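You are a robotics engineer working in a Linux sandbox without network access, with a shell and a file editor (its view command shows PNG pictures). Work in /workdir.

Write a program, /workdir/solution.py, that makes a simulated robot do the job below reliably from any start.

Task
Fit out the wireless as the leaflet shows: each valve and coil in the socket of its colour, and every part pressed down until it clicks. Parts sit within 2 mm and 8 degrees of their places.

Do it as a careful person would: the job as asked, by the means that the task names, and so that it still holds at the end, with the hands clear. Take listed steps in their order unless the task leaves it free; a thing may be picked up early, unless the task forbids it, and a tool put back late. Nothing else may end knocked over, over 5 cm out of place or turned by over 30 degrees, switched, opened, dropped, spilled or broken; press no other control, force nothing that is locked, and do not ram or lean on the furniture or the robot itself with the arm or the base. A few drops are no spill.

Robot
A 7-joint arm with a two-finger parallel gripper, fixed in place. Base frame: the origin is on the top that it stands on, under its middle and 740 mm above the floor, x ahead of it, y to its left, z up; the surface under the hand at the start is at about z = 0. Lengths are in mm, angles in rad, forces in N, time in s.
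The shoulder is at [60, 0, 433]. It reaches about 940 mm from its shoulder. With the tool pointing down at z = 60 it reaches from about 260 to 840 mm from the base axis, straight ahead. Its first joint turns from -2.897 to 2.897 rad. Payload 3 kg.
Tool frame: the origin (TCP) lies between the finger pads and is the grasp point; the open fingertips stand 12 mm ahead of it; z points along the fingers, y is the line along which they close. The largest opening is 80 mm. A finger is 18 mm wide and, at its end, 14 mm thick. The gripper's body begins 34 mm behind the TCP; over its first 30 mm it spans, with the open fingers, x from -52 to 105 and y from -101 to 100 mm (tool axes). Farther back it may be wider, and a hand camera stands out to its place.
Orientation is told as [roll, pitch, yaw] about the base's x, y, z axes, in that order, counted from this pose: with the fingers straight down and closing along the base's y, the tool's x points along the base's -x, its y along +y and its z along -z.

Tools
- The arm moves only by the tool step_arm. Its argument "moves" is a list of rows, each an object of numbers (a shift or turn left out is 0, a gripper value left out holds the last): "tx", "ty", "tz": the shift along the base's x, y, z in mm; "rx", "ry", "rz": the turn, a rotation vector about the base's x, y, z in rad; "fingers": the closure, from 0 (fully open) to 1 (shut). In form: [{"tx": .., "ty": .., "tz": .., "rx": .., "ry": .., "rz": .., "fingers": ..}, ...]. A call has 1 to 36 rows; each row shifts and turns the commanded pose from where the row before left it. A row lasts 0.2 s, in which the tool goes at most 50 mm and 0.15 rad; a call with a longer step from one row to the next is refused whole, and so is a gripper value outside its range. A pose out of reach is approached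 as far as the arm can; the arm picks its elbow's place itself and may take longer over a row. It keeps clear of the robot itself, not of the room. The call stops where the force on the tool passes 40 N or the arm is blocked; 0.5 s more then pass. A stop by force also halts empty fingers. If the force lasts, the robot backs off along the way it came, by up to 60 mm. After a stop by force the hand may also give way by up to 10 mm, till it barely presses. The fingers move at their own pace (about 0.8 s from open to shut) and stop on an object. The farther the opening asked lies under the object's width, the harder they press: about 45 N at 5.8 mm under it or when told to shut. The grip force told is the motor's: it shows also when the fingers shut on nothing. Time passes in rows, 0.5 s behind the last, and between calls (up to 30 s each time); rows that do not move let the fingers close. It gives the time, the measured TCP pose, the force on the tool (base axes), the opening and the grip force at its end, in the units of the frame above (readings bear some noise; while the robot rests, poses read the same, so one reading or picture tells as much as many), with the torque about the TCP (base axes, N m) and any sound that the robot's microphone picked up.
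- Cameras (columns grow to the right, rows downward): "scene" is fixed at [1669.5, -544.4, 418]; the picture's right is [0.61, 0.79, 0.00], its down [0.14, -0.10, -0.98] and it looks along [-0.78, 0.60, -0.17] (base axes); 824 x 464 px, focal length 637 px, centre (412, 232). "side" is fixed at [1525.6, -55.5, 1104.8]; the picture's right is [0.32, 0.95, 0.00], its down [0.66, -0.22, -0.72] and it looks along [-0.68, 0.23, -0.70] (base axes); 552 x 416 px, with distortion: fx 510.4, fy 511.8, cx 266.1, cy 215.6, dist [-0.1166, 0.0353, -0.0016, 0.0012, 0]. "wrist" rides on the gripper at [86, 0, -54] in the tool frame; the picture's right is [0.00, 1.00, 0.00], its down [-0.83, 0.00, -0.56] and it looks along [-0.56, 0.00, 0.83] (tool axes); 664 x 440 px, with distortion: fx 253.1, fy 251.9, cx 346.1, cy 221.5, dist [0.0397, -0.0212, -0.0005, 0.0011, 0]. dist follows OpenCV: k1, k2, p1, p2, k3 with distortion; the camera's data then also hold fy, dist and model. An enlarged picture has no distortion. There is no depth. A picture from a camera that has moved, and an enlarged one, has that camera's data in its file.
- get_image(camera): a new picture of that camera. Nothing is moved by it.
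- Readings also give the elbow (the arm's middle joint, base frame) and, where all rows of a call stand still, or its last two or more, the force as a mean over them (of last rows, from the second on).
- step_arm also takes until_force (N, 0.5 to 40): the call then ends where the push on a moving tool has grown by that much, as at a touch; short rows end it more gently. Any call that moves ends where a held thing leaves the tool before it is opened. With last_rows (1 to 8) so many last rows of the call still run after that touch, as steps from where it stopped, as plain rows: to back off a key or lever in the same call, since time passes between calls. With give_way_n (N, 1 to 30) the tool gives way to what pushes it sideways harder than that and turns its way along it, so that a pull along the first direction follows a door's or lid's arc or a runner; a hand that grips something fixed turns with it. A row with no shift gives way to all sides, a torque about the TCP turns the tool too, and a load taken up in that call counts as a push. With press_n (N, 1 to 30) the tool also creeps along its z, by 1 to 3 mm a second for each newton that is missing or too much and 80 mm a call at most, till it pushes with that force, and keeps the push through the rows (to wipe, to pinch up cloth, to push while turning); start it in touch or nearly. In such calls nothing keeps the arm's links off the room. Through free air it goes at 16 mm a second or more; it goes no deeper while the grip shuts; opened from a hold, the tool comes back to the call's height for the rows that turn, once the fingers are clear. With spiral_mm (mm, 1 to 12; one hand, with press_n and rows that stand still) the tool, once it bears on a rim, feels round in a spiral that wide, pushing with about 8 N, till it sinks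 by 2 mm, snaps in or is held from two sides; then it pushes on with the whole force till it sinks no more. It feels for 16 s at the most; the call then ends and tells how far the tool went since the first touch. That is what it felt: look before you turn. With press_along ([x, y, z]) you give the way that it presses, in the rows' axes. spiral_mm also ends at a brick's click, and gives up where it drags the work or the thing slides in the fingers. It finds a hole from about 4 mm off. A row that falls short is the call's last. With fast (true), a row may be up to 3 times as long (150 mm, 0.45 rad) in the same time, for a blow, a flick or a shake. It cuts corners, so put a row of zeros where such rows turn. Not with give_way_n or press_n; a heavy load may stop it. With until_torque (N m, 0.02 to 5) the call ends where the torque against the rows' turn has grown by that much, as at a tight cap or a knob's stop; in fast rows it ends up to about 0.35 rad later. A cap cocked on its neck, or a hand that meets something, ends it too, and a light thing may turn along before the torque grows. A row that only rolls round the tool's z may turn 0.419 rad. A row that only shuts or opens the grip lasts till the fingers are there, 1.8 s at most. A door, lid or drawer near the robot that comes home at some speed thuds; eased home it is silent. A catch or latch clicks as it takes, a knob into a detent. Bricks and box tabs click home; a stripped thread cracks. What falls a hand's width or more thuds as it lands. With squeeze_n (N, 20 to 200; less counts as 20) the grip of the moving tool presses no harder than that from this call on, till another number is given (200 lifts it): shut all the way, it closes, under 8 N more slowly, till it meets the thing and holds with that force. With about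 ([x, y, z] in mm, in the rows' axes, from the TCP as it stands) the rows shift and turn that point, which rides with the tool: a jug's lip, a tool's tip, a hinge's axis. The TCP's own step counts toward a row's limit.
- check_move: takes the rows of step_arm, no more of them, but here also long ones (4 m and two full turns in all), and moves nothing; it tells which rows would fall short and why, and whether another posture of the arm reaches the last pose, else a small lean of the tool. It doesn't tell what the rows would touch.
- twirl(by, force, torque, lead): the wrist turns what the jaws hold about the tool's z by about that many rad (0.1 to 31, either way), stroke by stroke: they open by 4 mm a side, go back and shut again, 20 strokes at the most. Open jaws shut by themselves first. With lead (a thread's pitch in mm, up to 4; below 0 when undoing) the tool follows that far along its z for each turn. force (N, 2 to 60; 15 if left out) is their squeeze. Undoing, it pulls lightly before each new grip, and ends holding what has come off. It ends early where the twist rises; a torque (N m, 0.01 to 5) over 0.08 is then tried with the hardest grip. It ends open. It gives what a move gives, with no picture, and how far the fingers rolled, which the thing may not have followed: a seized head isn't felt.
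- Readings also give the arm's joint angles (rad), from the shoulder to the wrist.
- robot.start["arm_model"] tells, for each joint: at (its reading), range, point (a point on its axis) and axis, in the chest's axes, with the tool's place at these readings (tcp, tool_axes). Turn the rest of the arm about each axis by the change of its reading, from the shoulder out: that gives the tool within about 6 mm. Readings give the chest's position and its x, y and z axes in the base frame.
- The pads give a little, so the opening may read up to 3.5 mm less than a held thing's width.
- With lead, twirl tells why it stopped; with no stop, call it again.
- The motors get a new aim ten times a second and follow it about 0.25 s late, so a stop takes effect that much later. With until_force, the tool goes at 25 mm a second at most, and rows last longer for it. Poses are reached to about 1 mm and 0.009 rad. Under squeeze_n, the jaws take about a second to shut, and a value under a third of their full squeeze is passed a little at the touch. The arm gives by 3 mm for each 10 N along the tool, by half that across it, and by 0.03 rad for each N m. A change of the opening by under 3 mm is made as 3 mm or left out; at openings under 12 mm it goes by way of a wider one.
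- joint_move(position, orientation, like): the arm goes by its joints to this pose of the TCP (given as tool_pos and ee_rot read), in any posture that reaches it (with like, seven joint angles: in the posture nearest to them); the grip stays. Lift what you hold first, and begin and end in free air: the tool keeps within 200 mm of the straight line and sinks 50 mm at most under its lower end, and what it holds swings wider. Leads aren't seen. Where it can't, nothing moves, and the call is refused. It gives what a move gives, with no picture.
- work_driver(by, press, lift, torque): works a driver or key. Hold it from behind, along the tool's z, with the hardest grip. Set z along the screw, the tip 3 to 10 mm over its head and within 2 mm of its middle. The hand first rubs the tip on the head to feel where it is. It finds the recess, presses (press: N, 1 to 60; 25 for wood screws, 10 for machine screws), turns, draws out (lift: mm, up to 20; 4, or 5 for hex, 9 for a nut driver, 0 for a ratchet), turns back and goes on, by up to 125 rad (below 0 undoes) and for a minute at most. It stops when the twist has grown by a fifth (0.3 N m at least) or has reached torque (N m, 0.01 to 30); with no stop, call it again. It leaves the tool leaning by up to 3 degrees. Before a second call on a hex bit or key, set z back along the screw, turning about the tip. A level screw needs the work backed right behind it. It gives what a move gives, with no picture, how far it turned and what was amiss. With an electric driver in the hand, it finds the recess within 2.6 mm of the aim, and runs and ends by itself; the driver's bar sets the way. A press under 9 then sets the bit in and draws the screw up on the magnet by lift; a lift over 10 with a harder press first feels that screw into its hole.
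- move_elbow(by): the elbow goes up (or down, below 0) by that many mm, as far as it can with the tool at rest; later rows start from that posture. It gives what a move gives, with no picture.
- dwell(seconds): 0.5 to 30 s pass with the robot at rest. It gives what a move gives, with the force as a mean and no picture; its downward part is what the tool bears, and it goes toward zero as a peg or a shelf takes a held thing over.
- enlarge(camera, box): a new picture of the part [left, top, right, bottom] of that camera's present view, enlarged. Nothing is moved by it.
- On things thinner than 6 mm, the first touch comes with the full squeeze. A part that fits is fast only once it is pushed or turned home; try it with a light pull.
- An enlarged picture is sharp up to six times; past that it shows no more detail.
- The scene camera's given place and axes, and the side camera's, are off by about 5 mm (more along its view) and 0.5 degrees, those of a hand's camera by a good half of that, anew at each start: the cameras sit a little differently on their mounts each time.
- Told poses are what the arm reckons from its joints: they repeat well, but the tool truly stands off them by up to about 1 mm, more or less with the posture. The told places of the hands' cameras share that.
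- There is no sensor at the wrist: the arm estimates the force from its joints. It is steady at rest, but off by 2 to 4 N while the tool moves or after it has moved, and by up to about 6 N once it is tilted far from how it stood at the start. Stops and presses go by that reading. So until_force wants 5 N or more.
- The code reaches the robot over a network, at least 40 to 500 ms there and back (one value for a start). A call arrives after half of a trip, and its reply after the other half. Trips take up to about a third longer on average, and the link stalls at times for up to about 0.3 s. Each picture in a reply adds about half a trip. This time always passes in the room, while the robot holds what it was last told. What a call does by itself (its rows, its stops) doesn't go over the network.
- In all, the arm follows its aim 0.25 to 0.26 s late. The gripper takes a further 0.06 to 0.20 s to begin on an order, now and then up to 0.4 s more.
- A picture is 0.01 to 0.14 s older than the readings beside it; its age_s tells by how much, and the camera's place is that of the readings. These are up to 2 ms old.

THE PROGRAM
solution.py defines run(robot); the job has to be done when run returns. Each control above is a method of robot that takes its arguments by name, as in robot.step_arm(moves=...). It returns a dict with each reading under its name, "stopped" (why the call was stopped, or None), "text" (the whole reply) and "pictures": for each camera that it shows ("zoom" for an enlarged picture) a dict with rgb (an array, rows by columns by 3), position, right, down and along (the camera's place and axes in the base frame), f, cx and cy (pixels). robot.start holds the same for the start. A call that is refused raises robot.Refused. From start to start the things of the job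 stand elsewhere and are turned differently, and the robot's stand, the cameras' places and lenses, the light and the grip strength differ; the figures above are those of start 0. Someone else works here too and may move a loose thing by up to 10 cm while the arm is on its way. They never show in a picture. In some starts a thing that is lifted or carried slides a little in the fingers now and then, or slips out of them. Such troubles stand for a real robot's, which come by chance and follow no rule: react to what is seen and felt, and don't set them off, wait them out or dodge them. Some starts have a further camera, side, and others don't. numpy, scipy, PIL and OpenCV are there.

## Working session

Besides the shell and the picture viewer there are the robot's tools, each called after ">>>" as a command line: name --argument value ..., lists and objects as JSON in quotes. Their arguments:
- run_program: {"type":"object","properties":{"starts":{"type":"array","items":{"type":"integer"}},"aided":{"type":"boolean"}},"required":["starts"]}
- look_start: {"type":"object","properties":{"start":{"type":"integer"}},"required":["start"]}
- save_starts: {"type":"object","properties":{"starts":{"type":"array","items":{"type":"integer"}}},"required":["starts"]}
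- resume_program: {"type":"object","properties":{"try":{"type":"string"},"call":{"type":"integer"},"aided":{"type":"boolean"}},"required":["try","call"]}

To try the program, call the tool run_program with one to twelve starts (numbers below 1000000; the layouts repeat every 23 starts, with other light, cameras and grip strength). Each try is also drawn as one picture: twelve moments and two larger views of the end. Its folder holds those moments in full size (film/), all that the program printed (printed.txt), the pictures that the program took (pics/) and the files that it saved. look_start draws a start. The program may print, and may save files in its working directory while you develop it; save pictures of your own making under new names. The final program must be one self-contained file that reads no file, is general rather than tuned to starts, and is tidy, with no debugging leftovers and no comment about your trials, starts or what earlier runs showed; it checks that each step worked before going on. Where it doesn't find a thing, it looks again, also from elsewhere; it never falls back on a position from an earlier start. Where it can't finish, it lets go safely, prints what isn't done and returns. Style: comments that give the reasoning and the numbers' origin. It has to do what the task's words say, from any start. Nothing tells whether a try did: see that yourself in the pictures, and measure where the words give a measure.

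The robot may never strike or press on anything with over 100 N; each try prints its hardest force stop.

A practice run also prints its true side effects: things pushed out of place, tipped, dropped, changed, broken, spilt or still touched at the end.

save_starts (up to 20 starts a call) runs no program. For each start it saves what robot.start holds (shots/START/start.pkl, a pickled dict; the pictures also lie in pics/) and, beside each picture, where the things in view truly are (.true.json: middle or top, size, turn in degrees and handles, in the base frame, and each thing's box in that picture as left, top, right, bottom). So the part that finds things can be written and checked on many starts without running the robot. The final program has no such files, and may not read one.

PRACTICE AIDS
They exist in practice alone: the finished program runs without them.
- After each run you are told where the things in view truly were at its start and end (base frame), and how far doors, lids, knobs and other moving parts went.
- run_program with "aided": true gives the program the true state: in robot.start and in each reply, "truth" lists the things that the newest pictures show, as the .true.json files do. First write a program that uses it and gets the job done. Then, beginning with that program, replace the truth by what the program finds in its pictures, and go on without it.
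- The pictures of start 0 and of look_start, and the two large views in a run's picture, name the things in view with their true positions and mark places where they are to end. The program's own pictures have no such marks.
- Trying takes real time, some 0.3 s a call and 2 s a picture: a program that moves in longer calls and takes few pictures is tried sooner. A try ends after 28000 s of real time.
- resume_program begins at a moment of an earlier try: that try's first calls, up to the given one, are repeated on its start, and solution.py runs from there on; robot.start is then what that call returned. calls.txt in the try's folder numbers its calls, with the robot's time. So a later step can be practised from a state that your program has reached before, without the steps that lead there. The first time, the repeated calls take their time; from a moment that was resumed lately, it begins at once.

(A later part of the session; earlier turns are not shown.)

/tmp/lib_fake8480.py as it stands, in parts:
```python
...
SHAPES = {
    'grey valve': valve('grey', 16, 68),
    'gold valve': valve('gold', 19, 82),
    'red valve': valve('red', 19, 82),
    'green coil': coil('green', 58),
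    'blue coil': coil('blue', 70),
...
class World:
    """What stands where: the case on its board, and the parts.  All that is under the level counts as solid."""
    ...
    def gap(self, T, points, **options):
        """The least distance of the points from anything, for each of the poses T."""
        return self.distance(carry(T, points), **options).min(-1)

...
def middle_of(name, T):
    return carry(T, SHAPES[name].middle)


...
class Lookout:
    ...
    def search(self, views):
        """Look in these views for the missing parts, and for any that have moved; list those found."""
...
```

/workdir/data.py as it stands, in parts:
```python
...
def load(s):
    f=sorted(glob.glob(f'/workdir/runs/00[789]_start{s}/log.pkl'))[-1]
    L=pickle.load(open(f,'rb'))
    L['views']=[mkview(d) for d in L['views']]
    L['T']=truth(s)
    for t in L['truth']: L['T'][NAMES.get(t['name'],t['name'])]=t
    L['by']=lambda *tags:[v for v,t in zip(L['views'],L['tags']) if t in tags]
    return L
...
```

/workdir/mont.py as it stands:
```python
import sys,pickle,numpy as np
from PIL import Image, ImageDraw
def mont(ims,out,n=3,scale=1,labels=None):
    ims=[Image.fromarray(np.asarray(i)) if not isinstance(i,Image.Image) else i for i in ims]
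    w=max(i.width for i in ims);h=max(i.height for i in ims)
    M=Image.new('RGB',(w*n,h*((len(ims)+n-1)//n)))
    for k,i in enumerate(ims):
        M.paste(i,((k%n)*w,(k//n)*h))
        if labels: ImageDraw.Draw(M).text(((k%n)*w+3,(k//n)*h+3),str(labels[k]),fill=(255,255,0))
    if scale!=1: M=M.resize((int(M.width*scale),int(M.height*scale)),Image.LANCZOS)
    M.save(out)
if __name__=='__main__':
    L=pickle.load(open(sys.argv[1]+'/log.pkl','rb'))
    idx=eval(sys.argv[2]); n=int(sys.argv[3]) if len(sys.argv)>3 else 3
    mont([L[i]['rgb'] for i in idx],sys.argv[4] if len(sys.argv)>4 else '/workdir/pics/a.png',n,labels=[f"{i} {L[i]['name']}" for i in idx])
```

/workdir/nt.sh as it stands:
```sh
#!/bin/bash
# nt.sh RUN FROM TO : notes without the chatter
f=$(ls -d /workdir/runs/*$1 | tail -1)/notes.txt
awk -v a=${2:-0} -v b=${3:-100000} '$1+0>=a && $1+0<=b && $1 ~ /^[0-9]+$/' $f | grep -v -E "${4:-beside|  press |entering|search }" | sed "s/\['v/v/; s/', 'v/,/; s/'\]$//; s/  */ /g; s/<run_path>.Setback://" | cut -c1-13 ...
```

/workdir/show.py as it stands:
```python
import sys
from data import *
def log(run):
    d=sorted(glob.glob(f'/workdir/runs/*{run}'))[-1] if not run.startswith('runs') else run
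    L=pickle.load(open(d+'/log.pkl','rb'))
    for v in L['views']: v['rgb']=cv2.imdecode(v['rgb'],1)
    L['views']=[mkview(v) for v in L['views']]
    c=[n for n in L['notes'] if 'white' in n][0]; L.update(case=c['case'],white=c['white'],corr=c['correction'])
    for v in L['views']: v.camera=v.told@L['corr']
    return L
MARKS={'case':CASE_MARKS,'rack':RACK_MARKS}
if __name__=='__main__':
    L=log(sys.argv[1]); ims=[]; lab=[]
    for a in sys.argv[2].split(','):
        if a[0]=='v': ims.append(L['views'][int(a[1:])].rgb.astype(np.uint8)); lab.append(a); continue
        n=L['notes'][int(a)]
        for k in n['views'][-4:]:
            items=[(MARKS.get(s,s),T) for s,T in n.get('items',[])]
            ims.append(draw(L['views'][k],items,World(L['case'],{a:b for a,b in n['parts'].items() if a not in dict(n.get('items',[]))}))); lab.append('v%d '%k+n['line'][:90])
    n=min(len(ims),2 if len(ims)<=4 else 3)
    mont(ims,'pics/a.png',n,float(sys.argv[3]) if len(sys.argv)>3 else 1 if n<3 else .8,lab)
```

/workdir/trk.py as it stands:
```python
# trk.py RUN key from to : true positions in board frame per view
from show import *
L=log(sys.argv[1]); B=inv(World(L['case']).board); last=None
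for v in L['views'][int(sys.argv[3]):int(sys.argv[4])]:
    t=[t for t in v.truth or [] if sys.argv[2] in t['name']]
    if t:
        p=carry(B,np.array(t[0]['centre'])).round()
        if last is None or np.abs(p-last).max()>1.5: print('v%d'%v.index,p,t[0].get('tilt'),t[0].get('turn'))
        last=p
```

>>> run_program --starts '[7,10]' --aided true

```text
start 7: the program ran to its end; ended at 901 s after 423 calls; force stops 0; side effects: none; picture: runs/022_start7/film.png
truly, at the start (base frame, mm): grey radio valve middle [548.0, -65.0, 16.0], turned 105.0 degrees; gold radio valve middle [421.0, -60.0, 29.0], turned -153.0 degrees; red radio valve middle [601.0, 280.0, 29.0], turned 127.0 degrees; green tuning coil middle [587.0, 107.0, 29.0], turned 137.0 degrees; blue tuning coil middle [695.0, 87.0, 19.0], turned 115.0 degrees; frame aerial middle [709.0, 392.0, 18.0], turned 175.0 degrees; screening can middle [338.0, 54.0, 36.0], turned 111.0 degrees; tuning knob middle [269.0, 122.0, 24.0], turned 171.0 degrees; wireless case middle [428.0, 251.0, 46.0], turned 45.0 degrees; beige work board middle [474.0, 205.0, 12.0], turned 45.0 degrees
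truly, at the end (base frame, mm): grey radio valve middle [548.0, -65.0, 16.0], turned 105.0 degrees; gold radio valve middle [421.0, -60.0, 29.0], turned -153.0 degrees; red radio valve middle [601.0, 280.0, 29.0], turned 127.0 degrees; green tuning coil middle [587.0, 107.0, 29.0], turned 137.0 degrees; blue tuning coil middle [695.0, 87.0, 19.0], turned 115.0 degrees; frame aerial middle [709.0, 392.0, 18.0], turned 175.0 degrees; screening can middle [338.0, 54.0, 36.0], turned 111.0 degrees; tuning knob middle [506.0, 272.0, 82.0], turned -144.0 degrees; wireless case middle [428.0, 251.0, 46.0], turned 45.0 degrees; beige work board middle [474.0, 205.0, 12.0], turned 45.0 degrees; wireless leaflet middle [548.0, 654.0, 133.0], turned 45.0 degrees
Setback: the knob is not where it was
Setback: the knob is not where it was
Setback: the knob is not where it was
Setback: the knob left the fingers
All parts are seated and have clicked.
seated 1 setbacks 4 sim 901 real 1315 cpu 237 views 156

start 10: the program ran to its end; ended at 1301 s after 491 calls; force stops 0; side effects: none; picture: runs/022_start10/film.png
truly, at the start (base frame, mm): grey radio valve middle [226.0, -392.0, 26.0], turned -179.0 degrees; gold radio valve middle [202.0, -310.0, 29.0], turned 67.0 degrees; red radio valve middle [715.0, -358.0, 29.0], turned -42.0 degrees; green tuning coil middle [346.0, -423.0, 19.0], turned 0.0 degrees; blue tuning coil middle [537.0, -445.0, 19.0], turned -45.0 degrees; frame aerial middle [437.0, -266.0, 63.0], turned -2.0 degrees; screening can middle [194.0, -238.0, 35.0], turned 80.0 degrees; tuning knob middle [280.0, -236.0, 24.0], turned 126.0 degrees; wireless case middle [480.0, -175.0, 46.0], turned 0.0 degrees; beige work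 board middle [480.0, -240.0, 12.0], turned 0.0 degrees
truly, at the end (base frame, mm): grey radio valve middle [226.0, -392.0, 26.0], turned -179.0 degrees; gold radio valve middle [202.0, -310.0, 29.0], turned 67.0 degrees; red radio valve middle [715.0, -358.0, 29.0], turned -42.0 degrees; green tuning coil middle [346.0, -423.0, 19.0], turned 0.0 degrees; blue tuning coil middle [537.0, -445.0, 19.0], turned -45.0 degrees; frame aerial middle [437.0, -266.0, 63.0], turned -2.0 degrees; screening can middle [194.0, -238.0, 35.0], turned 80.0 degrees; tuning knob middle [63.0, -484.0, 17.0], turned 172.0 degrees; beige work board middle [480.0, -240.0, 12.0], turned 0.0 degrees; wireless case middle [480.0, -175.0, 46.0], turned 0.0 degrees
Setback: the knob is not where it was
Setback: the knob is not where it was
Setback: the knob is not where it was
Setback: the knob is not where it was
Setback: the knob is not where it was
Not fitted: knob
name)
                                        ~~~~~~~~~~~~~~~~^^^^^^
  File "solution.py", line 2452, in at_its_turn
    step = next(k for k, names in enumerate(STEPS) if name in names)
StopIteration

seated 0 setbacks 5 sim 1301 real 1706 cpu 337 views 208
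```

```bash
cd /workdir && for s in 7 10; do grep "DUMP\|grip knob\|park\|SETBACK\|inspect knob\|push" runs/022_start$s/notes.txt | cut -c1-100 | sed "s/\['v.*//"; python trk.py 022_start$s knob 0 300 | tr '\n' ';' | sed 's/ None//g; s/  */ /g'; echo; done; cat fk/a.log fk/b.log | wc -l
```

```text
20 t150 inspect knob 1.40 38.04 0.69 0.63 
23 t174 inspect knob 1.43 38.14 0.68 0.34 
25 t174 grip knob 2.75 h25 a-0 t150 27.26 
31 t193 ## DUMP 80 
34 t217 inspect knob -0.13 8.34 0.09 59.19 
35 t217 !! SETBACK <run_path>.Setback: the knob is not where it was 
37 t257 inspect knob 2.44 37.15 0.59 8.04 
39 t269 inspect knob 2.55 37.43 0.63 0.49 
44 t269 grip knob 7.92 h15 a80 t70 27.30 
50 t288 park knob [-356.75 -316.75   19.09] [0.   0.71 0.71] 
53 t309 inspect knob 2.07 39.52 0.71 26.72 
56 t309 grip knob 0.65 h22 a10 t130 27.26 
62 t325 ## DUMP 90 
65 t348 inspect knob 1.06 24.04 0.10 96.61 
66 t348 !! SETBACK <run_path>.Setback: the knob is not where it was 
69 t424 inspect knob 2.15 36.99 0.49 0.82 
71 t438 inspect knob 2.20 36.73 0.49 0.28 
75 t438 grip knob 7.16 h3 a70 t80 54.00 
81 t463 park knob [-231.75 -316.75   19.09] [0.   0.71 0.71] 
84 t485 inspect knob 2.05 38.96 0.69 23.85 
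87 t485 grip knob 0.63 h22 a10 t80 27.26 
93 t502 ## DUMP 90 
96 t521 inspect knob 0.10 31.66 0.03 68.79 
97 t521 !! SETBACK <run_path>.Setback: the knob is not where it was 
100 t596 inspect knob 2.01 40.36 0.70 45.53 
102 t605 inspect knob 1.46 38.19 0.69 0.30 
106 t605 grip knob 0.64 h22 a10 t60 27.26 
112 t622 ## DUMP 90 
115 t645 inspect knob 2.50 36.03 0.55 52.99 
119 t645 grip knob 7.92 h15 a80 t130 27.30 
125 t663 park knob [-231.75 -303.25   19.09] [0.71 0.   0.71] 
128 t690 inspect knob 2.01 39.28 0.69 22.63 
132 t690 grip knob 0.65 h22 a10 t100 27.26 
138 t711 ## DUMP 90 
141 t732 inspect knob 2.35 32.97 0.43 52.53 
142 t732 grip knob 9.32 h3 a80 t90 54.00 
148 t751 park knob [-356.75 -316.75   19.09] [0.   0.71 0.71] 
151 t778 inspect knob 1.61 39.01 0.70 23.06 
154 t778 grip knob 0.65 h22 a10 t160 27.26 
161 t796 !! SETBACK <run_path>.Dropped: the knob left the fingers 
163 t835 inspect knob 1.40 38.16 0.68 1.65 
165 t843 inspect knob 1.41 38.23 0.68 0.15 
168 t843 grip knob 0.65 h22 a10 t180 27.26 
v0 [-204. 85. 24.] 0;v28 [-204. 85. 57.] 0;v30 [-349. -310. 61.] 80;v32 [-438. -306. 17.] 125;v45 [-439. -305. 49.] 125;v47 [-350. -310. 57.] 45;v49 [-360. -320. 14.] 0;v52 [-361. -320. 38.] 1;v54 [-351. -309. 63.] 88;v56 [-412. -381. 17.] 120;v75 [-413. -382. 50.] 120;v77 [-223. -308. 55.] 45;v79 [-218. -303. 14.] 0;v82 [-218. -303. 39.] 0;v84 [-349. -309. 77.] 91;v86 [-380. -401. 14.] 0;v105 [-380. -401. 39.] 0;v107 [-350. -310. 55.] 90;v109 [-342. -324. 17.] 123;v112 [-343. -323. 41.] 123;v114 [-223. -311. 53.] 46;v116 [-219. -314. 14.] 0;v119 [-219. -313. 39.] 0;v121 [-349. -308. 53.] 90;v123 [-378. -293. 17.] 125;v126 [-378. -293. 49.] 125;v128 [-348. -310. 55.] 46;v130 [-344. -308. 14.] 0;v133 [-344. -308. 39.] 0;v135 [-330. -297. 14.] 0;v146 [-330. -296. 38.]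 0;v148 [ 71. 24. 112.] 0;v151 [70. 24. 82.] 0;
20 t150 inspect knob 1.73 35.63 0.73 1.63 
23 t177 inspect knob 1.08 34.16 0.74 0.39 
26 t177 grip knob 1.42 h22 a10 t80 27.26 
32 t197 ## DUMP 100 
35 t227 inspect knob 0.00 0.00 0.06 105.76 
36 t227 !! SETBACK <run_path>.Setback: the knob is not where it was 
38 t275 inspect knob -0.61 37.88 0.66 2.06 
40 t292 inspect knob 0.09 36.27 0.65 0.15 
42 t292 grip knob 7.80 h15 a80 t90 27.30 
48 t310 park knob [-409.55 -309.98   19.09] [0.71 0.   0.71] 
51 t335 inspect knob 2.10 38.88 0.76 23.46 
53 t335 grip knob 0.69 h22 a10 t-170 27.26 
59 t350 ## DUMP 90 
62 t375 inspect knob -0.08 0.03 0.18 88.59 
63 t375 !! SETBACK <run_path>.Setback: the knob is not where it was 
66 t460 inspect knob 1.23 25.25 0.75 32.78 
68 t469 inspect knob 2.42 24.50 0.76 0.47 
69 t469 grip knob 0.67 h22 a10 t150 27.26 
75 t488 ## DUMP 90 
78 t512 inspect knob 0.42 23.65 0.05 66.39 
79 t512 !! SETBACK <run_path>.Setback: the knob is not where it was 
81 t553 inspect knob 0.02 11.43 0.30 1.05 
85 t642 inspect knob 2.29 38.59 0.60 1.81 
87 t658 inspect knob 2.26 38.88 0.60 0.26 
88 t658 grip knob 7.36 h3 a70 t100 54.00 
94 t684 park knob [-409.55 -309.98   19.09] [0.71 0.   0.71] 
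97 t713 inspect knob 2.16 38.82 0.76 21.91 
100 t713 grip knob 0.67 h22 a10 t150 27.26 
106 t730 ## DUMP 80 
109 t754 inspect knob 0.73 29.76 0.06 82.54 
110 t754 !! SETBACK <run_path>.Setback: the knob is not where it was 
113 t840 inspect knob -1.12 39.01 0.68 2.21 
116 t883 inspect knob 0.00 0.00 0.36 10.58 
119 t936 inspect knob 0.29 10.92 0.30 3.20 
121 t953 inspect knob 0.09 11.44 0.35 5.58 
124 t1036 inspect knob -1.07 38.98 0.69 1.97 
126 t1052 inspect knob -1.28 38.88 0.66 0.19 
127 t1052 !! SETBACK <run_path>.Setback: the knob is not where it was 
130 t1135 inspect knob -1.16 39.18 0.69 1.87 
134 t1216 inspect knob -1.05 29.07 0.25 3.60 
137 t1260 inspect knob 0.17 11.35 0.33 3.65 
139 t1273 inspect knob 0.61 6.59 0.26 6.21 
141 t1282 inspect knob 0.20 11.33 0.36 9.43 
    if not push and self.move(other, False, [self.world.parts[name][:3, 3]]):
v0 [-201. 5. 25.] 0;v28 [-202. 6. 98.] 1;v30 [-400. -307. 70.] 100;v32 [-378. -255. 18.] 123;v45 [-377. -253. 50.] 123;v47 [-400. -309. 56.] 45;v49 [-394. -307. 15.] 0;v52 [-393. -306. 40.] 0;v54 [-398. -309. 73.] 90;v56 [-456. -413. 15.] 0;v75 [-455. -413. 47.] 0;v77 [-398. -310. 75.] 90;v79 [-427. -312. 18.] 120;v106 [-427. -312. 51.] 120;v108 [-400. -311. 53.] 45;v110 [-398. -313. 15.] 0;v113 [-398. -314. 48.] 0;v115 [-400. -312. 61.] 80;v117 [-419. -243. 18.] 120;
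18
```

```bash
cd /workdir && ./nt.sh 022_start10 109 142 | cut -c1-110; python show.py 022_start10 113,116,119 0.6
```

```text
109 t754 inspect knob 0.73 29.76 0.06 82.54 v117,118
110 t754 !! SETBACK  the knob is not where it was 
113 t840 inspect knob -1.12 39.01 0.68 2.21 v131,132
116 t883 inspect knob 0.00 0.00 0.36 10.58 v139,140
119 t936 inspect knob 0.29 10.92 0.30 3.20 v147,148
121 t953 inspect knob 0.09 11.44 0.35 5.58 v149,150
124 t1036 inspect knob -1.07 38.98 0.69 1.97 v163,164
125 t1036 == next knob [] 
126 t1052 inspect knob -1.28 38.88 0.66 0.19 v165,166
127 t1052 !! SETBACK  the knob is not where it was 
130 t1135 inspect knob -1.16 39.18 0.69 1.87 v179,180
134 t1216 inspect knob -1.05 29.07 0.25 3.60 v192,193
137 t1260 inspect knob 0.17 11.35 0.33 3.65 v200,201
139 t1273 inspect knob 0.61 6.59 0.26 6.21 v202,203
140 t1273 == next knob [] 
141 t1282 inspect knob 0.20 11.33 0.36 9.43 v204,205
```

View /workdir/pics/a.png

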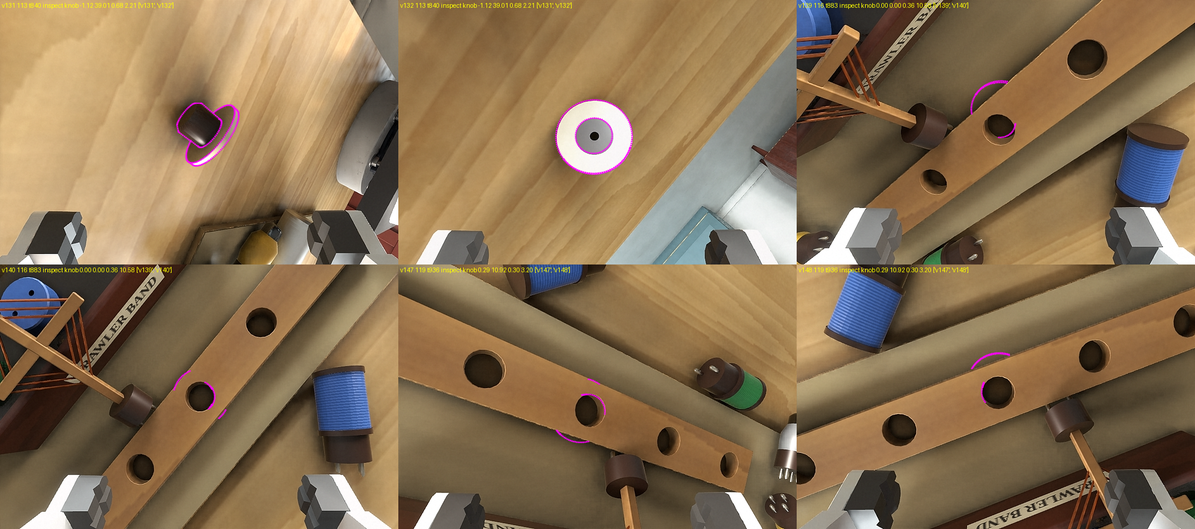

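```bash
cd /workdir && cat > t37.py <<'E'
from data import *
import re
np.set_printoptions(suppress=True, precision=1, linewidth=200)
rows=[]
for f in sorted(glob.glob('runs/019*/log.pkl')+glob.glob('runs/02*/log.pkl')):
    L=pickle.load(open(f,'rb')); case=[n for n in L['notes'] if 'white' in n][0]['case']; bare=World(case)
    for n in L['notes']:
        m=re.search(r' (inspect|search) [a-z ]+ (\S+) (\S+) (\S+) ',n['line'])
        if m and n.get('items'):
            name,T=n['items'][0]; h=SHAPES[name].hull; g=bare.gap(T,h[h[:,2]>0]); vote,area,share=map(float,m.groups()[1:])
            key={'grey valve':'grey radio','gold valve':'gold radio','red valve':'red radio','green coil':'green tun','blue coil':'blue tun'}.get(name,name)
            tr=[t for k in range(n['views'][-1],-1,-1) for t in (L['views'][k]['truth'] or []) if key in t['name']]
            err=np.linalg.norm(middle_of(name,T)-tr[0]['centre']) if tr else np.nan
            rows.append((m.group(1),err,vote,area,share,g))
            if m.group(1)=='inspect' and (g<-4 or err>8 or vote+4*share<2.2): print(f[5:-8],n['line'].split('[')[0][:60],'gap %.1f err %.0f'%(g,err))
print(len(rows))
E
python t37.py; cat fk/a.log fk/b.log
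```

```text
019_start15 56 t245 inspect grey valve -0.18 1.58 0.91 134.03  gap -28.7 err 106
019_start16 10 t72 inspect knob 1.25 31.47 0.48 0.73  gap -12.6 err 23
019_start8 67 t296 inspect can -0.30 48.22 0.17 99.07  gap -6.9 err 1607
019_start8 75 t416 inspect can 0.79 64.17 0.04 115.13  gap 4.8 err 1817
019_start8 79 t456 inspect can 0.25 60.50 0.16 85.26  gap 10.4 err 2003
019_start8 89 t679 inspect can -0.11 77.86 0.13 24.94  gap -3.1 err 2066
019_start8 93 t714 inspect can 0.18 55.08 0.19 106.46  gap 4.0 err 2053
019_start8 99 t804 inspect can 0.07 63.75 0.10 121.23  gap 8.7 err 2063
019_start8 110 t1063 inspect can 1.65 59.36 0.21 116.81  gap 11.7 err 1991
019_start8 120 t1285 inspect can 0.30 64.36 0.14 82.21  gap 3.9 err 2012
019_start8 124 t1316 inspect can 1.01 66.05 0.13 92.48  gap -1.2 err 2055
022_start10 35 t227 inspect knob 0.00 0.00 0.06 105.76  gap 40.0 err 165
022_start10 38 t275 inspect knob -0.61 37.88 0.66 2.06  gap -2.1 err 2
022_start10 62 t375 inspect knob -0.08 0.03 0.18 88.59  gap 40.0 err 120
022_start10 78 t512 inspect knob 0.42 23.65 0.05 66.39  gap 40.0 err 106
022_start10 81 t553 inspect knob 0.02 11.43 0.30 1.05  gap -5.0 err 546
022_start10 109 t754 inspect knob 0.73 29.76 0.06 82.54  gap 40.0 err 108
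022_start10 113 t840 inspect knob -1.12 39.01 0.68 2.21  gap -2.7 err 1
022_start10 116 t883 inspect knob 0.00 0.00 0.36 10.58  gap -10.8 err 441
022_start10 119 t936 inspect knob 0.29 10.92 0.30 3.20  gap -5.5 err 439
022_start10 121 t953 inspect knob 0.09 11.44 0.35 5.58  gap -6.7 err 516
022_start10 124 t1036 inspect knob -1.07 38.98 0.69 1.97  gap -2.8 err 1
022_start10 126 t1052 inspect knob -1.28 38.88 0.66 0.19  gap -2.7 err 1
022_start10 130 t1135 inspect knob -1.16 39.18 0.69 1.87  gap -2.6 err 1
022_start10 134 t1216 inspect knob -1.05 29.07 0.25 3.60  gap 4.5 err 22
022_start10 137 t1260 inspect knob 0.17 11.35 0.33 3.65  gap -4.5 err 516
022_start10 139 t1273 inspect knob 0.61 6.59 0.26 6.21  gap -10.9 err 442
022_start10 141 t1282 inspect knob 0.20 11.33 0.36 9.43  gap -4.9 err 439
022_start7 34 t217 inspect knob -0.13 8.34 0.09 59.19  gap 40.0 err 108
022_start7 65 t348 inspect knob 1.06 24.04 0.10 96.61  gap 40.0 err 144
022_start7 96 t521 inspect knob 0.10 31.66 0.03 68.79  gap 40.0 err 159
861
101 case7 parts21 OK  drops 5 takes 17 push 2 touch 0 0 cpu 176 
102 case8 parts20 OK  drops 5 takes 18 push 1 touch 3 -5 cpu 174 
103 case12 parts7 OK  drops 2 takes 15 push 2 touch 0 0 cpu 157 
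104 case16 parts19 OK  drops 1 takes 11 push 1 touch 0 0 cpu 108 
105 case6 parts14 OK  drops 5 takes 16 push 0 touch 0 0 cpu 134 
106 case12 parts22 OK  drops 5 takes 16 push 2 touch 0 0 cpu 177 
107 case2 parts14 OK  drops 1 takes 10 push 1 touch 0 0 cpu 74 
108 case0 parts19 OK  drops 5 takes 20 push 2 touch 0 0 cpu 186 {'no place to set the blue coil down': 1}
109 case4 parts7 OK  drops 1 takes 10 push 0 touch 0 0 cpu 92 
110 case13 parts21 OK  drops 4 takes 13 push 1 touch 0 0 cpu 123 
111 case8 parts15 OK  drops 2 takes 12 push 0 touch 1 -3 cpu 106 
112 case17 parts0 OK  drops 4 takes 14 push 0 touch 0 0 cpu 135 
121 case6 parts14 OK  drops 5 takes 17 push 2 touch 0 0 cpu 169 
122 case19 parts18 OK  drops 0 takes 9 push 0 touch 0 0 cpu 75 
123 case0 parts15 OK  drops 5 takes 16 push 1 touch 1 -4 cpu 152 
124 case20 parts18 OK  drops 3 takes 13 push 2 touch 0 0 cpu 132 
125 case10 parts19 OK  drops 4 takes 14 push 1 touch 0 0 cpu 136 
126 case19 parts22 OK  drops 5 takes 14 push 2 touch 3 -11 cpu 137 
```

```bash
cd /workdir; ls; cat fk/a.log fk/b.log | tail -60; pgrep -af fake.py; wc -l src/*
```

```text
bad1.pkl
bad2.pkl
build.py
cal0.npy
collect.py
colours.pkl
data.py
dev.py
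e1.py
e2.py
e3.py
ed.py
explib.py
fake.py
fk
gt.pkl
list.py
meas1.py
meas2.py
meas3.py
mont.py
nt.sh
o1.txt
o2.txt
pics
runs
shots
show.py
solution.py
src
src_015
src_020
start0
t1.py
t10.py
t11.py
t12.py
t13.py
t14.py
t15.py
t16.py
t17.py
t18.py
t19.py
t2.py
t20.py
t21.py
t22.py
t23.py
t24.py
t25.py
t26.py
t27.py
t28.py
t29.py
t3.py
t30.py
t31.py
t32.py
t33.py
t34.py
t35.py
t36.py
t37.py
t4.py
t5.py
t6.py
t7.py
t8.py
t9.py
trk.py
tune.py
v1.py
w27.pkl
x1.py
xdrop.py
xknob.py
101 case7 parts21 OK  drops 5 takes 17 push 2 touch 0 0 cpu 176 
102 case8 parts20 OK  drops 5 takes 18 push 1 touch 3 -5 cpu 174 
103 case12 parts7 OK  drops 2 takes 15 push 2 touch 0 0 cpu 157 
104 case16 parts19 OK  drops 1 takes 11 push 1 touch 0 0 cpu 108 
105 case6 parts14 OK  drops 5 takes 16 push 0 touch 0 0 cpu 134 
106 case12 parts22 OK  drops 5 takes 16 push 2 touch 0 0 cpu 177 
107 case2 parts14 OK  drops 1 takes 10 push 1 touch 0 0 cpu 74 
108 case0 parts19 OK  drops 5 takes 20 push 2 touch 0 0 cpu 186 {'no place to set the blue coil down': 1}
109 case4 parts7 OK  drops 1 takes 10 push 0 touch 0 0 cpu 92 
110 case13 parts21 OK  drops 4 takes 13 push 1 touch 0 0 cpu 123 
111 case8 parts15 OK  drops 2 takes 12 push 0 touch 1 -3 cpu 106 
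112 case17 parts0 OK  drops 4 takes 14 push 0 touch 0 0 cpu 135 
121 case6 parts14 OK  drops 5 takes 17 push 2 touch 0 0 cpu 169 
122 case19 parts18 OK  drops 0 takes 9 push 0 touch 0 0 cpu 75 
123 case0 parts15 OK  drops 5 takes 16 push 1 touch 1 -4 cpu 152 
124 case20 parts18 OK  drops 3 takes 13 push 2 touch 0 0 cpu 132 
125 case10 parts19 OK  drops 4 takes 14 push 1 touch 0 0 cpu 136 
126 case19 parts22 OK  drops 5 takes 14 push 2 touch 3 -11 cpu 137 
    92 src/a_head.py
   108 src/b_arm.py
   331 src/c_shapes.py
   358 src/d_motion.py
   203 src/e_camera.py
   161 src/f_fit.py
   220 src/g_find.py
   381 src/h_plan.py
   306 src/i_look.py
   434 src/j_job.py
  2594 total
```

```bash
cd /workdir; cat src/i_look.py
```

```text
# --------------------------------------------------------------------------
# Looking round
# --------------------------------------------------------------------------

# Parts with the plainest colours are looked for first; they then no longer mislead the search for the others.
SEARCH_ORDER = ('red valve', 'blue coil', 'green coil', 'gold valve', 'can', 'grey valve', 'knob', 'aerial')
SURE_SPIN = 6.0         # a lead in the pins' score that clutter behind them doesn't bring about
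TALLEST = 160.0         # the aerial in its stand
# Places in the board's frame whose wide pictures together cover the board, and then the rest of the table.
SURVEY_SPOTS = (((-200, -20), (-200, -230), (200, -230), (200, -20)),
                ((0, -150), (-380, -250), (-380, 150), (0, 230), (380, 0), (380, -250)))


def middle_of(name, T):
    return carry(T, SHAPES[name].middle)


def apart(name, A, B):
    """How far the part's axis has moved, at the end where that is more."""
    ends = np.outer([SHAPES[name].bottom, SHAPES[name].top], UP)
    return np.linalg.norm(carry(A, ends) - carry(B, ends), axis=1).max()


def plausible(vote, share):
    """A part that is really there gets a vote of about 2 for its colours, and half of its outline lies on edges."""
    return vote + 4 * share > 1.6


def box_round(point, half):
    return point + grid(*[(-half, half)] * 3)


class Lookout:
    """Keeps the picture of the world up to date."""

    def __init__(self, arm):
        self.arm, self.camera = arm, Camera(arm)
        self.world = self.white = None
        self.seated = set()
        self.spins = {}               # for a part whose pins have been seen, the evidence for each of the SPINS
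        self.surveys = 0

    @property
    def missing(self):
        return [name for name in SEARCH_ORDER if name not in self.world.parts and name != self.arm.held]

    @property
    def loose(self):
        return [name for name in SEARCH_ORDER if name in self.world.parts and name not in self.seated]

    @property
    def room(self):
        """The world to move in: while a part is missing, it may stand anywhere."""
        return World(self.world.case, self.world.parts, TALLEST - 25 if self.missing else 0.0)

    def forget(self, name):
        self.world = self.world.without(name)
        self.seated.discard(name)
        self.spins.pop(name, None)

    def spin_known(self, name):
        return name in self.spins and best_spin(SHAPES[name], self.spins[name])[1] > SURE_SPIN

    def weigh_spin(self, name, T, views):
        """Add these views to the evidence of how the pins are turned; return the pose turned to suit it."""
        shape, others = SHAPES[name], self.world.without(name)
        scores = self.spins.get(name, 0) + sum(find_spin(shape, T, view, others) for view in views)
        dev_note('  spin', name, *best_spin(shape, scores - self.spins.get(name, 0)), 'all', *best_spin(shape, scores))  #DEV
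        best = best_spin(shape, scores)[0]
        self.spins[name] = np.roll(scores, -best)
        return T @ pose(turn(2, SPINS[best]))

    def loosen_spin(self, name):
        """Closing or opening fingers may roll the part by a few degrees."""
        known = self.spin_known(name)
        self.spins.pop(name, None)
        if known:
            period = 2 * np.pi / len(SHAPES[name].pins)
            rolled = (SPINS + period / 2) % period - period / 2
            self.spins[name] = 1.5 * SURE_SPIN * np.exp(-0.5 * (rolled / (7 * DEG)) ** 2)

    def find_case(self):
        """Sweep the table from high up till the case shows, then measure it and the camera's mounting error."""
        # Till the table's layout is known, the hand stays higher than the leaflet, the tallest thing on it.
        unknown = World(pose(p=(5000, 0, 0)), level=280.0)
        ahead = np.arctan2(self.arm.tool[1, 3], self.arm.tool[0, 3])
        for (radius, lean), swing in itertools.product(((450, 20), (520, 5), (380, 35)), (0, 0.8, -0.8, 1.6, -1.6)):
            T = pose(turn(2, ahead + swing)) @ pose(turn(1, lean * DEG) @ FINGERS_DOWN, (radius, 0, 420))
            cost, q = reach(unknown, T[None], self.arm.q)
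            if np.isfinite(cost[0]):
                self.arm.travel(unknown, q[0])
                case = spot_case(self.camera.shoot())
                if case is not None:
                    break
        else:
            raise Setback('the case is not to be seen')
        middle, corners = carry(case, SOCKET_TOP * UP), carry(case, grid((-135, 140), (-75, 75), [SOCKET_TOP]))
        views = []
        for azimuth, lean in ((0, 5), (0, 40), (90, 35), (-90, 35)):
            azimuths, leans = grid(azimuth + np.array([0, -20, 20, -45, 45]), (lean, 0.7 * lean)).T * DEG
            self.camera.aim(World(case, level=TALLEST - 25), middle,
                            from_above(azimuths + np.arctan2(-middle[1], -middle[0]), leans), (270, 320),
                            0.1 * np.arange(len(leans)))
            views.append(self.camera.shoot(corners))
        for _ in range(2):
            case, self.camera.correction, count = fit_case(views, case)
            for view in views:
                view.camera = view.told @ self.camera.correction
        if count < 12:        # half of the six sockets in four views
            raise Setback('the sockets are not plainly seen')
        self.world, self.white = World(case), grey_socket_colour(views, case)
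        dev_note('case', case[:3, 3], count, case=case, white=self.white, correction=self.camera.correction)  #DEV
        return views

    def overview(self, spot, azimuth):
        """A wide picture of the table round the spot, taken a little aslant so that standing parts show their sides."""
        azimuths, leans = grid(np.arange(0, 360, 30), (22, 12, 32, 3)).T * DEG
        costs = 1 - np.cos(azimuths - azimuth) + np.abs(leans - 22 * DEG) * 6
        self.camera.aim(self.room, spot, from_above(azimuths, leans), (400, 360, 440), costs, self.world.board[:3, 0])
        return self.camera.shoot(spot + grid((-310, 310), (-200, 200), [0]) @ self.world.board[:3, :3].T)

    def survey(self, views=()):
        """Look for the missing parts: round the board first, then over the whole table; each time from a new side."""
        side = np.arctan2(*-self.world.board[1::-1, 1]) + self.surveys * 100 * DEG
        self.surveys += 1
        on_case = [] if views else [(CASE_ON_BOARD[:2, 3], side + k) for k in (np.pi / 2, -np.pi / 2)]
        views = list(views)
        for more, spots in zip((on_case, []), SURVEY_SPOTS):
            for (x, y), azimuth in more + [(spot, side) for spot in spots]:
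                with contextlib.suppress(Setback):
                    views.append(self.overview(carry(self.world.board, (x, y, 20)), azimuth))
            # What is found is looked at from close by.  If it isn't there, those pictures keep it from coming back.
            for _ in range(2 * bool(views)):
                found = self.search(views)
                for name in found:
                    with contextlib.suppress(Setback):
                        close = self.close_ups(name)
                        views += [] if self.measure(name, close) else close
                if set(found) <= set(self.loose):
                    break
            if not self.missing:
                return

    def search(self, views):
        """Look in these views for the missing parts, and for any that have moved; list those found."""
        search = Search(views, self.world, self.white)
        for name in self.loose:
            vote, area = search.judge(name, self.world.parts[name])
            if area > 8 and vote < 0.4:
                self.forget(name)
                search.remove(name)
        region = carry(self.world.board, grid(spaced(-580, 580, 7), spaced(-410, 355, 7), (22, 38, 60, 92, 116)))
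        height = World(self.world.case).distance(region, within=65.0)
        region = region[(height > 8) & ((height < 45) | (region[:, 2] < 70))]
        names = self.missing
        for name in names:
            search.place(name, search.find(name, region)[0])
        for name in names:
            T, vote, area = search.find(name, region, search.world.parts[name])
            T, share = fit_edges(SHAPES[name], T, views, search.world.without(name), (6, 4, 2), pins=False)
            dev_note('search', name, vote, area, share, views=views, items=[(name, T)])  #DEV
            if area > 8 and plausible(vote, share):
                search.place(name, T)
                self.world = self.world.with_part(name, T)
            else:
                search.remove(name)
        return [name for name in names if name in self.loose]

    def close_ups(self, name):
        """Two pictures of the part: from both its ends if it lies, else from two sides."""
        T, shape, views = self.world.parts[name], SHAPES[name], []
        target = middle_of(name, T)
        azimuths, leans = grid(np.arange(0, 360, 20), (48, 36, 24, 10)).T * DEG
        directions = from_above(azimuths, leans)
        marks = carry(T, np.outer(np.linspace(shape.bottom, shape.top, 5), UP))
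        sight = marks[:, None] + directions[:, None, None] * spaced(20, 200, 10)[:, None]
        hidden = (self.world.without(name).distance(sight, within=5.0).min(-1) < 3).mean(-1)
        for end in (1, -1):
            if abs(T[2, 2]) < 0.7:
                costs = 4 * (1 - end * directions @ T[:3, 2])
            else:
                alike = sum((directions[:, :2] @ unit(view.eye - target)[:2]) ** 2 for view in views)
                costs = 4 * (1 - np.sin(leans) + alike)
            # Two pictures from nearly one place would leave the distance open.
            costs += sum(30 * (directions @ unit(view.eye - target) > np.cos(25 * DEG)) for view in views)
            self.camera.aim(self.room, target, directions, (220, 270, 330), costs + 6 * hidden)
            views.append(self.camera.shoot(box_round(target, 62)))
        return views

    def measure(self, name, views):
        """Find a loose part's exact pose in its close-ups, or else count it as missing; tell whether it is there."""
        search, bare = Search(views, self.world, self.white), World(self.world.case)
        old = self.world.parts[name]
        region = carry(old, SHAPES[name].key[1] * UP) + grid(*[spaced(-42, 42, 6)] * 2, spaced(-18, 27, 9))
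        region = region[bare.distance(region) > 6]
        T, share = self.refit(name, search.find(name, region, old)[0] if len(region) else old, old, views)
        vote, area = search.judge(name, T)
        dev_note('inspect', name, vote, area, share, apart(name, T, old), views=views, items=[(name, T)])  #DEV
        sunk = bare.gap(T, SHAPES[name].hull) < -15       # more than a seated part takes in of a socket or the spindle
        if share < 0.22 or area < 6 or sunk or not plausible(vote, share):
            self.forget(name)
            return False
        if apart(name, T, old) > 4:
            self.spins.pop(name, None)
        if SHAPES[name].hides_spin and T[2, 2] < 0.9:
            T = self.weigh_spin(name, T, views)
        self.world = self.world.with_part(name, T)
        return True

    def inspect(self, name, neighbours=True):
        """Measure a loose part from close by, and then those of its neighbours that seem to have moved."""
        views = self.close_ups(name)
        if not self.measure(name, views):
            raise Setback(f'the {name} is not where it was')
        search = Search(views, self.world, self.white)
        for other in self.loose if neighbours else ():
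            old = self.world.parts[other]
            vote, area = search.judge(other, old)
            if other != name and area > 12:
                T, share = fit_edges(SHAPES[other], old, views, self.world.without(other), (3, 1.5), NEAR, pins=False)
                dev_note('  beside', other, vote, area, share, apart(other, T, old), views=views, items=[(other, T)])  #DEV
                if vote < 0.5 and share < 0.2 or apart(other, T, old) > 4:
                    self.inspect(other, False)

    def refit(self, name, T, old, views):
        """The best of the edge fits that start from the new pose and from the old one, with the old spin."""
        shape, others = SHAPES[name], self.world.without(name)

        def best(starts):
            return max((fit_edges(shape, start, views, others, (5, 3, 1.5), pins=False) for start in starts),
                       key=lambda fit: fit[1])

        found = best([T, old])
        if found[1] < 0.42:
            # A good fit has about half of its points on edges.  Try round about, and standing upright as well.
            middle = pose(p=shape.middle)
            nudges = small_motion(np.random.default_rng(0).normal(0, 1, (8, 6)) * (4, 4, 4, 0.15, 0.15, 0.15))
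            x, y, z = middle_of(name, T) - shape.middle
            levels = sorted((0, BOARD_TOP, RACK_TOP, PANEL_TOP), key=lambda level: abs(level - z))[:2]
            starts = list(T @ middle @ nudges @ inv(middle)) + [pose(p=(x, y, level)) for level in levels]
            found = max(found, best(starts), key=lambda fit: fit[1])
        x = found[0][:3, :3].T @ old[:3, 0]
        return found[0] @ pose(turn(2, 0 if shape.bars else np.arctan2(x[1], x[0]))), found[1]

    def picture_of(self, points, border):
        return self.camera.shoot(box_round(points[:, None], border).reshape(-1, 3))

    def measure_held(self):
        """Fit the held part's pose in the fingers; tell whether it is seen well enough to be seated."""
        arm, name = self.arm, self.arm.held
        shape, old = SHAPES[name], arm.tool @ arm.in_hand
        whole = self.picture_of(carry(old, shape.hull[::5]), 6)

        def fit(start, windows):
            """The pose, its share, and the length of outline on edges beyond the 15 % that chance puts there."""
            T, share = fit_edges(shape, start, [whole], self.world, windows, (2, 2, 3, 0.1, 0.1, 0.1), pins=False)
            return T, share, (share - 0.15) * (~visible_outline(shape, T, whole, self.world, 1.5)[2]).sum() * 1.5

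        T, share, length = fit(old, (2, 1))
        # The part may have swung about the pads' common axis, or slid along its own.  That is believed
        # only if it fits clearly better, since an edge of the background may line up with the part's.
        slips = grid(np.arange(-30, 31, 15) * DEG, (-10, 0, 10)) if share < 0.35 else [(0, 0)]
        slid = max((fit(arm.tool @ pose(turn(1, swing)) @ arm.in_hand @ pose(p=slide * UP), (6, 4, 2, 1))
                    for swing, slide in slips), key=lambda found: found[2])
        T, share = slid[:2] if slid[2] > 1.15 * length + 5 else (T, share)
        if share < 0.15:
            dev_note('held NOT SEEN', name, share, views=[whole], items=[(name, T)])  #DEV
            return False
        foot = self.picture_of(carry(T, shape.hull[shape.hull[:, 2] < 22]), 3)
        pins_show = visible_outline(shape, T, foot, self.world, 1.5)[2].sum() > 8
        if shape.hides_spin and pins_show:
            T = self.weigh_spin(name, T, [foot])
        T = fit_edges(shape, T, [whole, foot], self.world, (1.2, 0.8), (1, 1, 1, 0.03, 0.03, 0.05),
                      pins=self.spin_known(name))[0]
        dev_note('held', name, share, pins_show, apart(name, T, old), dev_grip(inv(arm.tool) @ T), views=[whole, foot], items=[(name, T)])  #DEV
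        arm.in_hand = inv(whole.tool) @ T
        return pins_show or not shape.hides_spin

    def sight(self, marks, place):
        """The place as the camera sees it from here, which takes out the error of the arm's reckoning."""
        view = self.camera.shoot(box_round(place[:3, 3], 50))
        world = self.world.with_part(self.arm.held, view.tool @ self.arm.in_hand) if self.arm.held else self.world
        case, share = fit_edges(marks, self.world.case, [view], world, (3, 1.5, 1), (0.8,) * 3 + (0.002,) * 3,
                                pivot=carry(inv(self.world.case), place[:3, 3]))
        seen = carry(case @ inv(self.world.case), place[:3, 3])
        dev_note('sight', share, seen - place[:3, 3], views=[view], items=[('case' if marks is CASE_MARKS else 'rack', case)])  #DEV
        return pose(place[:3, :3], seen) if share > 0.15 else place

    def off_seat(self, name, views):
        """Whether the views show the seat without the part, or the part a good way off it."""
        seat = self.world.parts[name]
        T, share = fit_edges(SHAPES[name], seat, views, self.world.without(name), (4, 2, 1),
                             (1, 1, 2, 0.03, 0.03, 0.03), pins=False)
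        vote, area = Search(views, self.world, self.white).judge(name, seat)
        dev_note('check', name, share, vote, area, middle_of(name, T) - middle_of(name, seat), views=views, items=[(name, T)])  #DEV
        gone = area > 8 and vote < 0.2 and share < 0.15
        return gone or share > 0.3 and np.linalg.norm(middle_of(name, T) - middle_of(name, seat)) > 4

    def check_seats(self, names, views):
        """Make sure that these parts stand on their seats; one that doesn't, also from close by, is loose again."""
        for name in names:
            if self.off_seat(name, views) and self.off_seat(name, self.close_ups(name)):
                self.seated.discard(name)
                raise Setback(f'the {name} is not on its seat')
```

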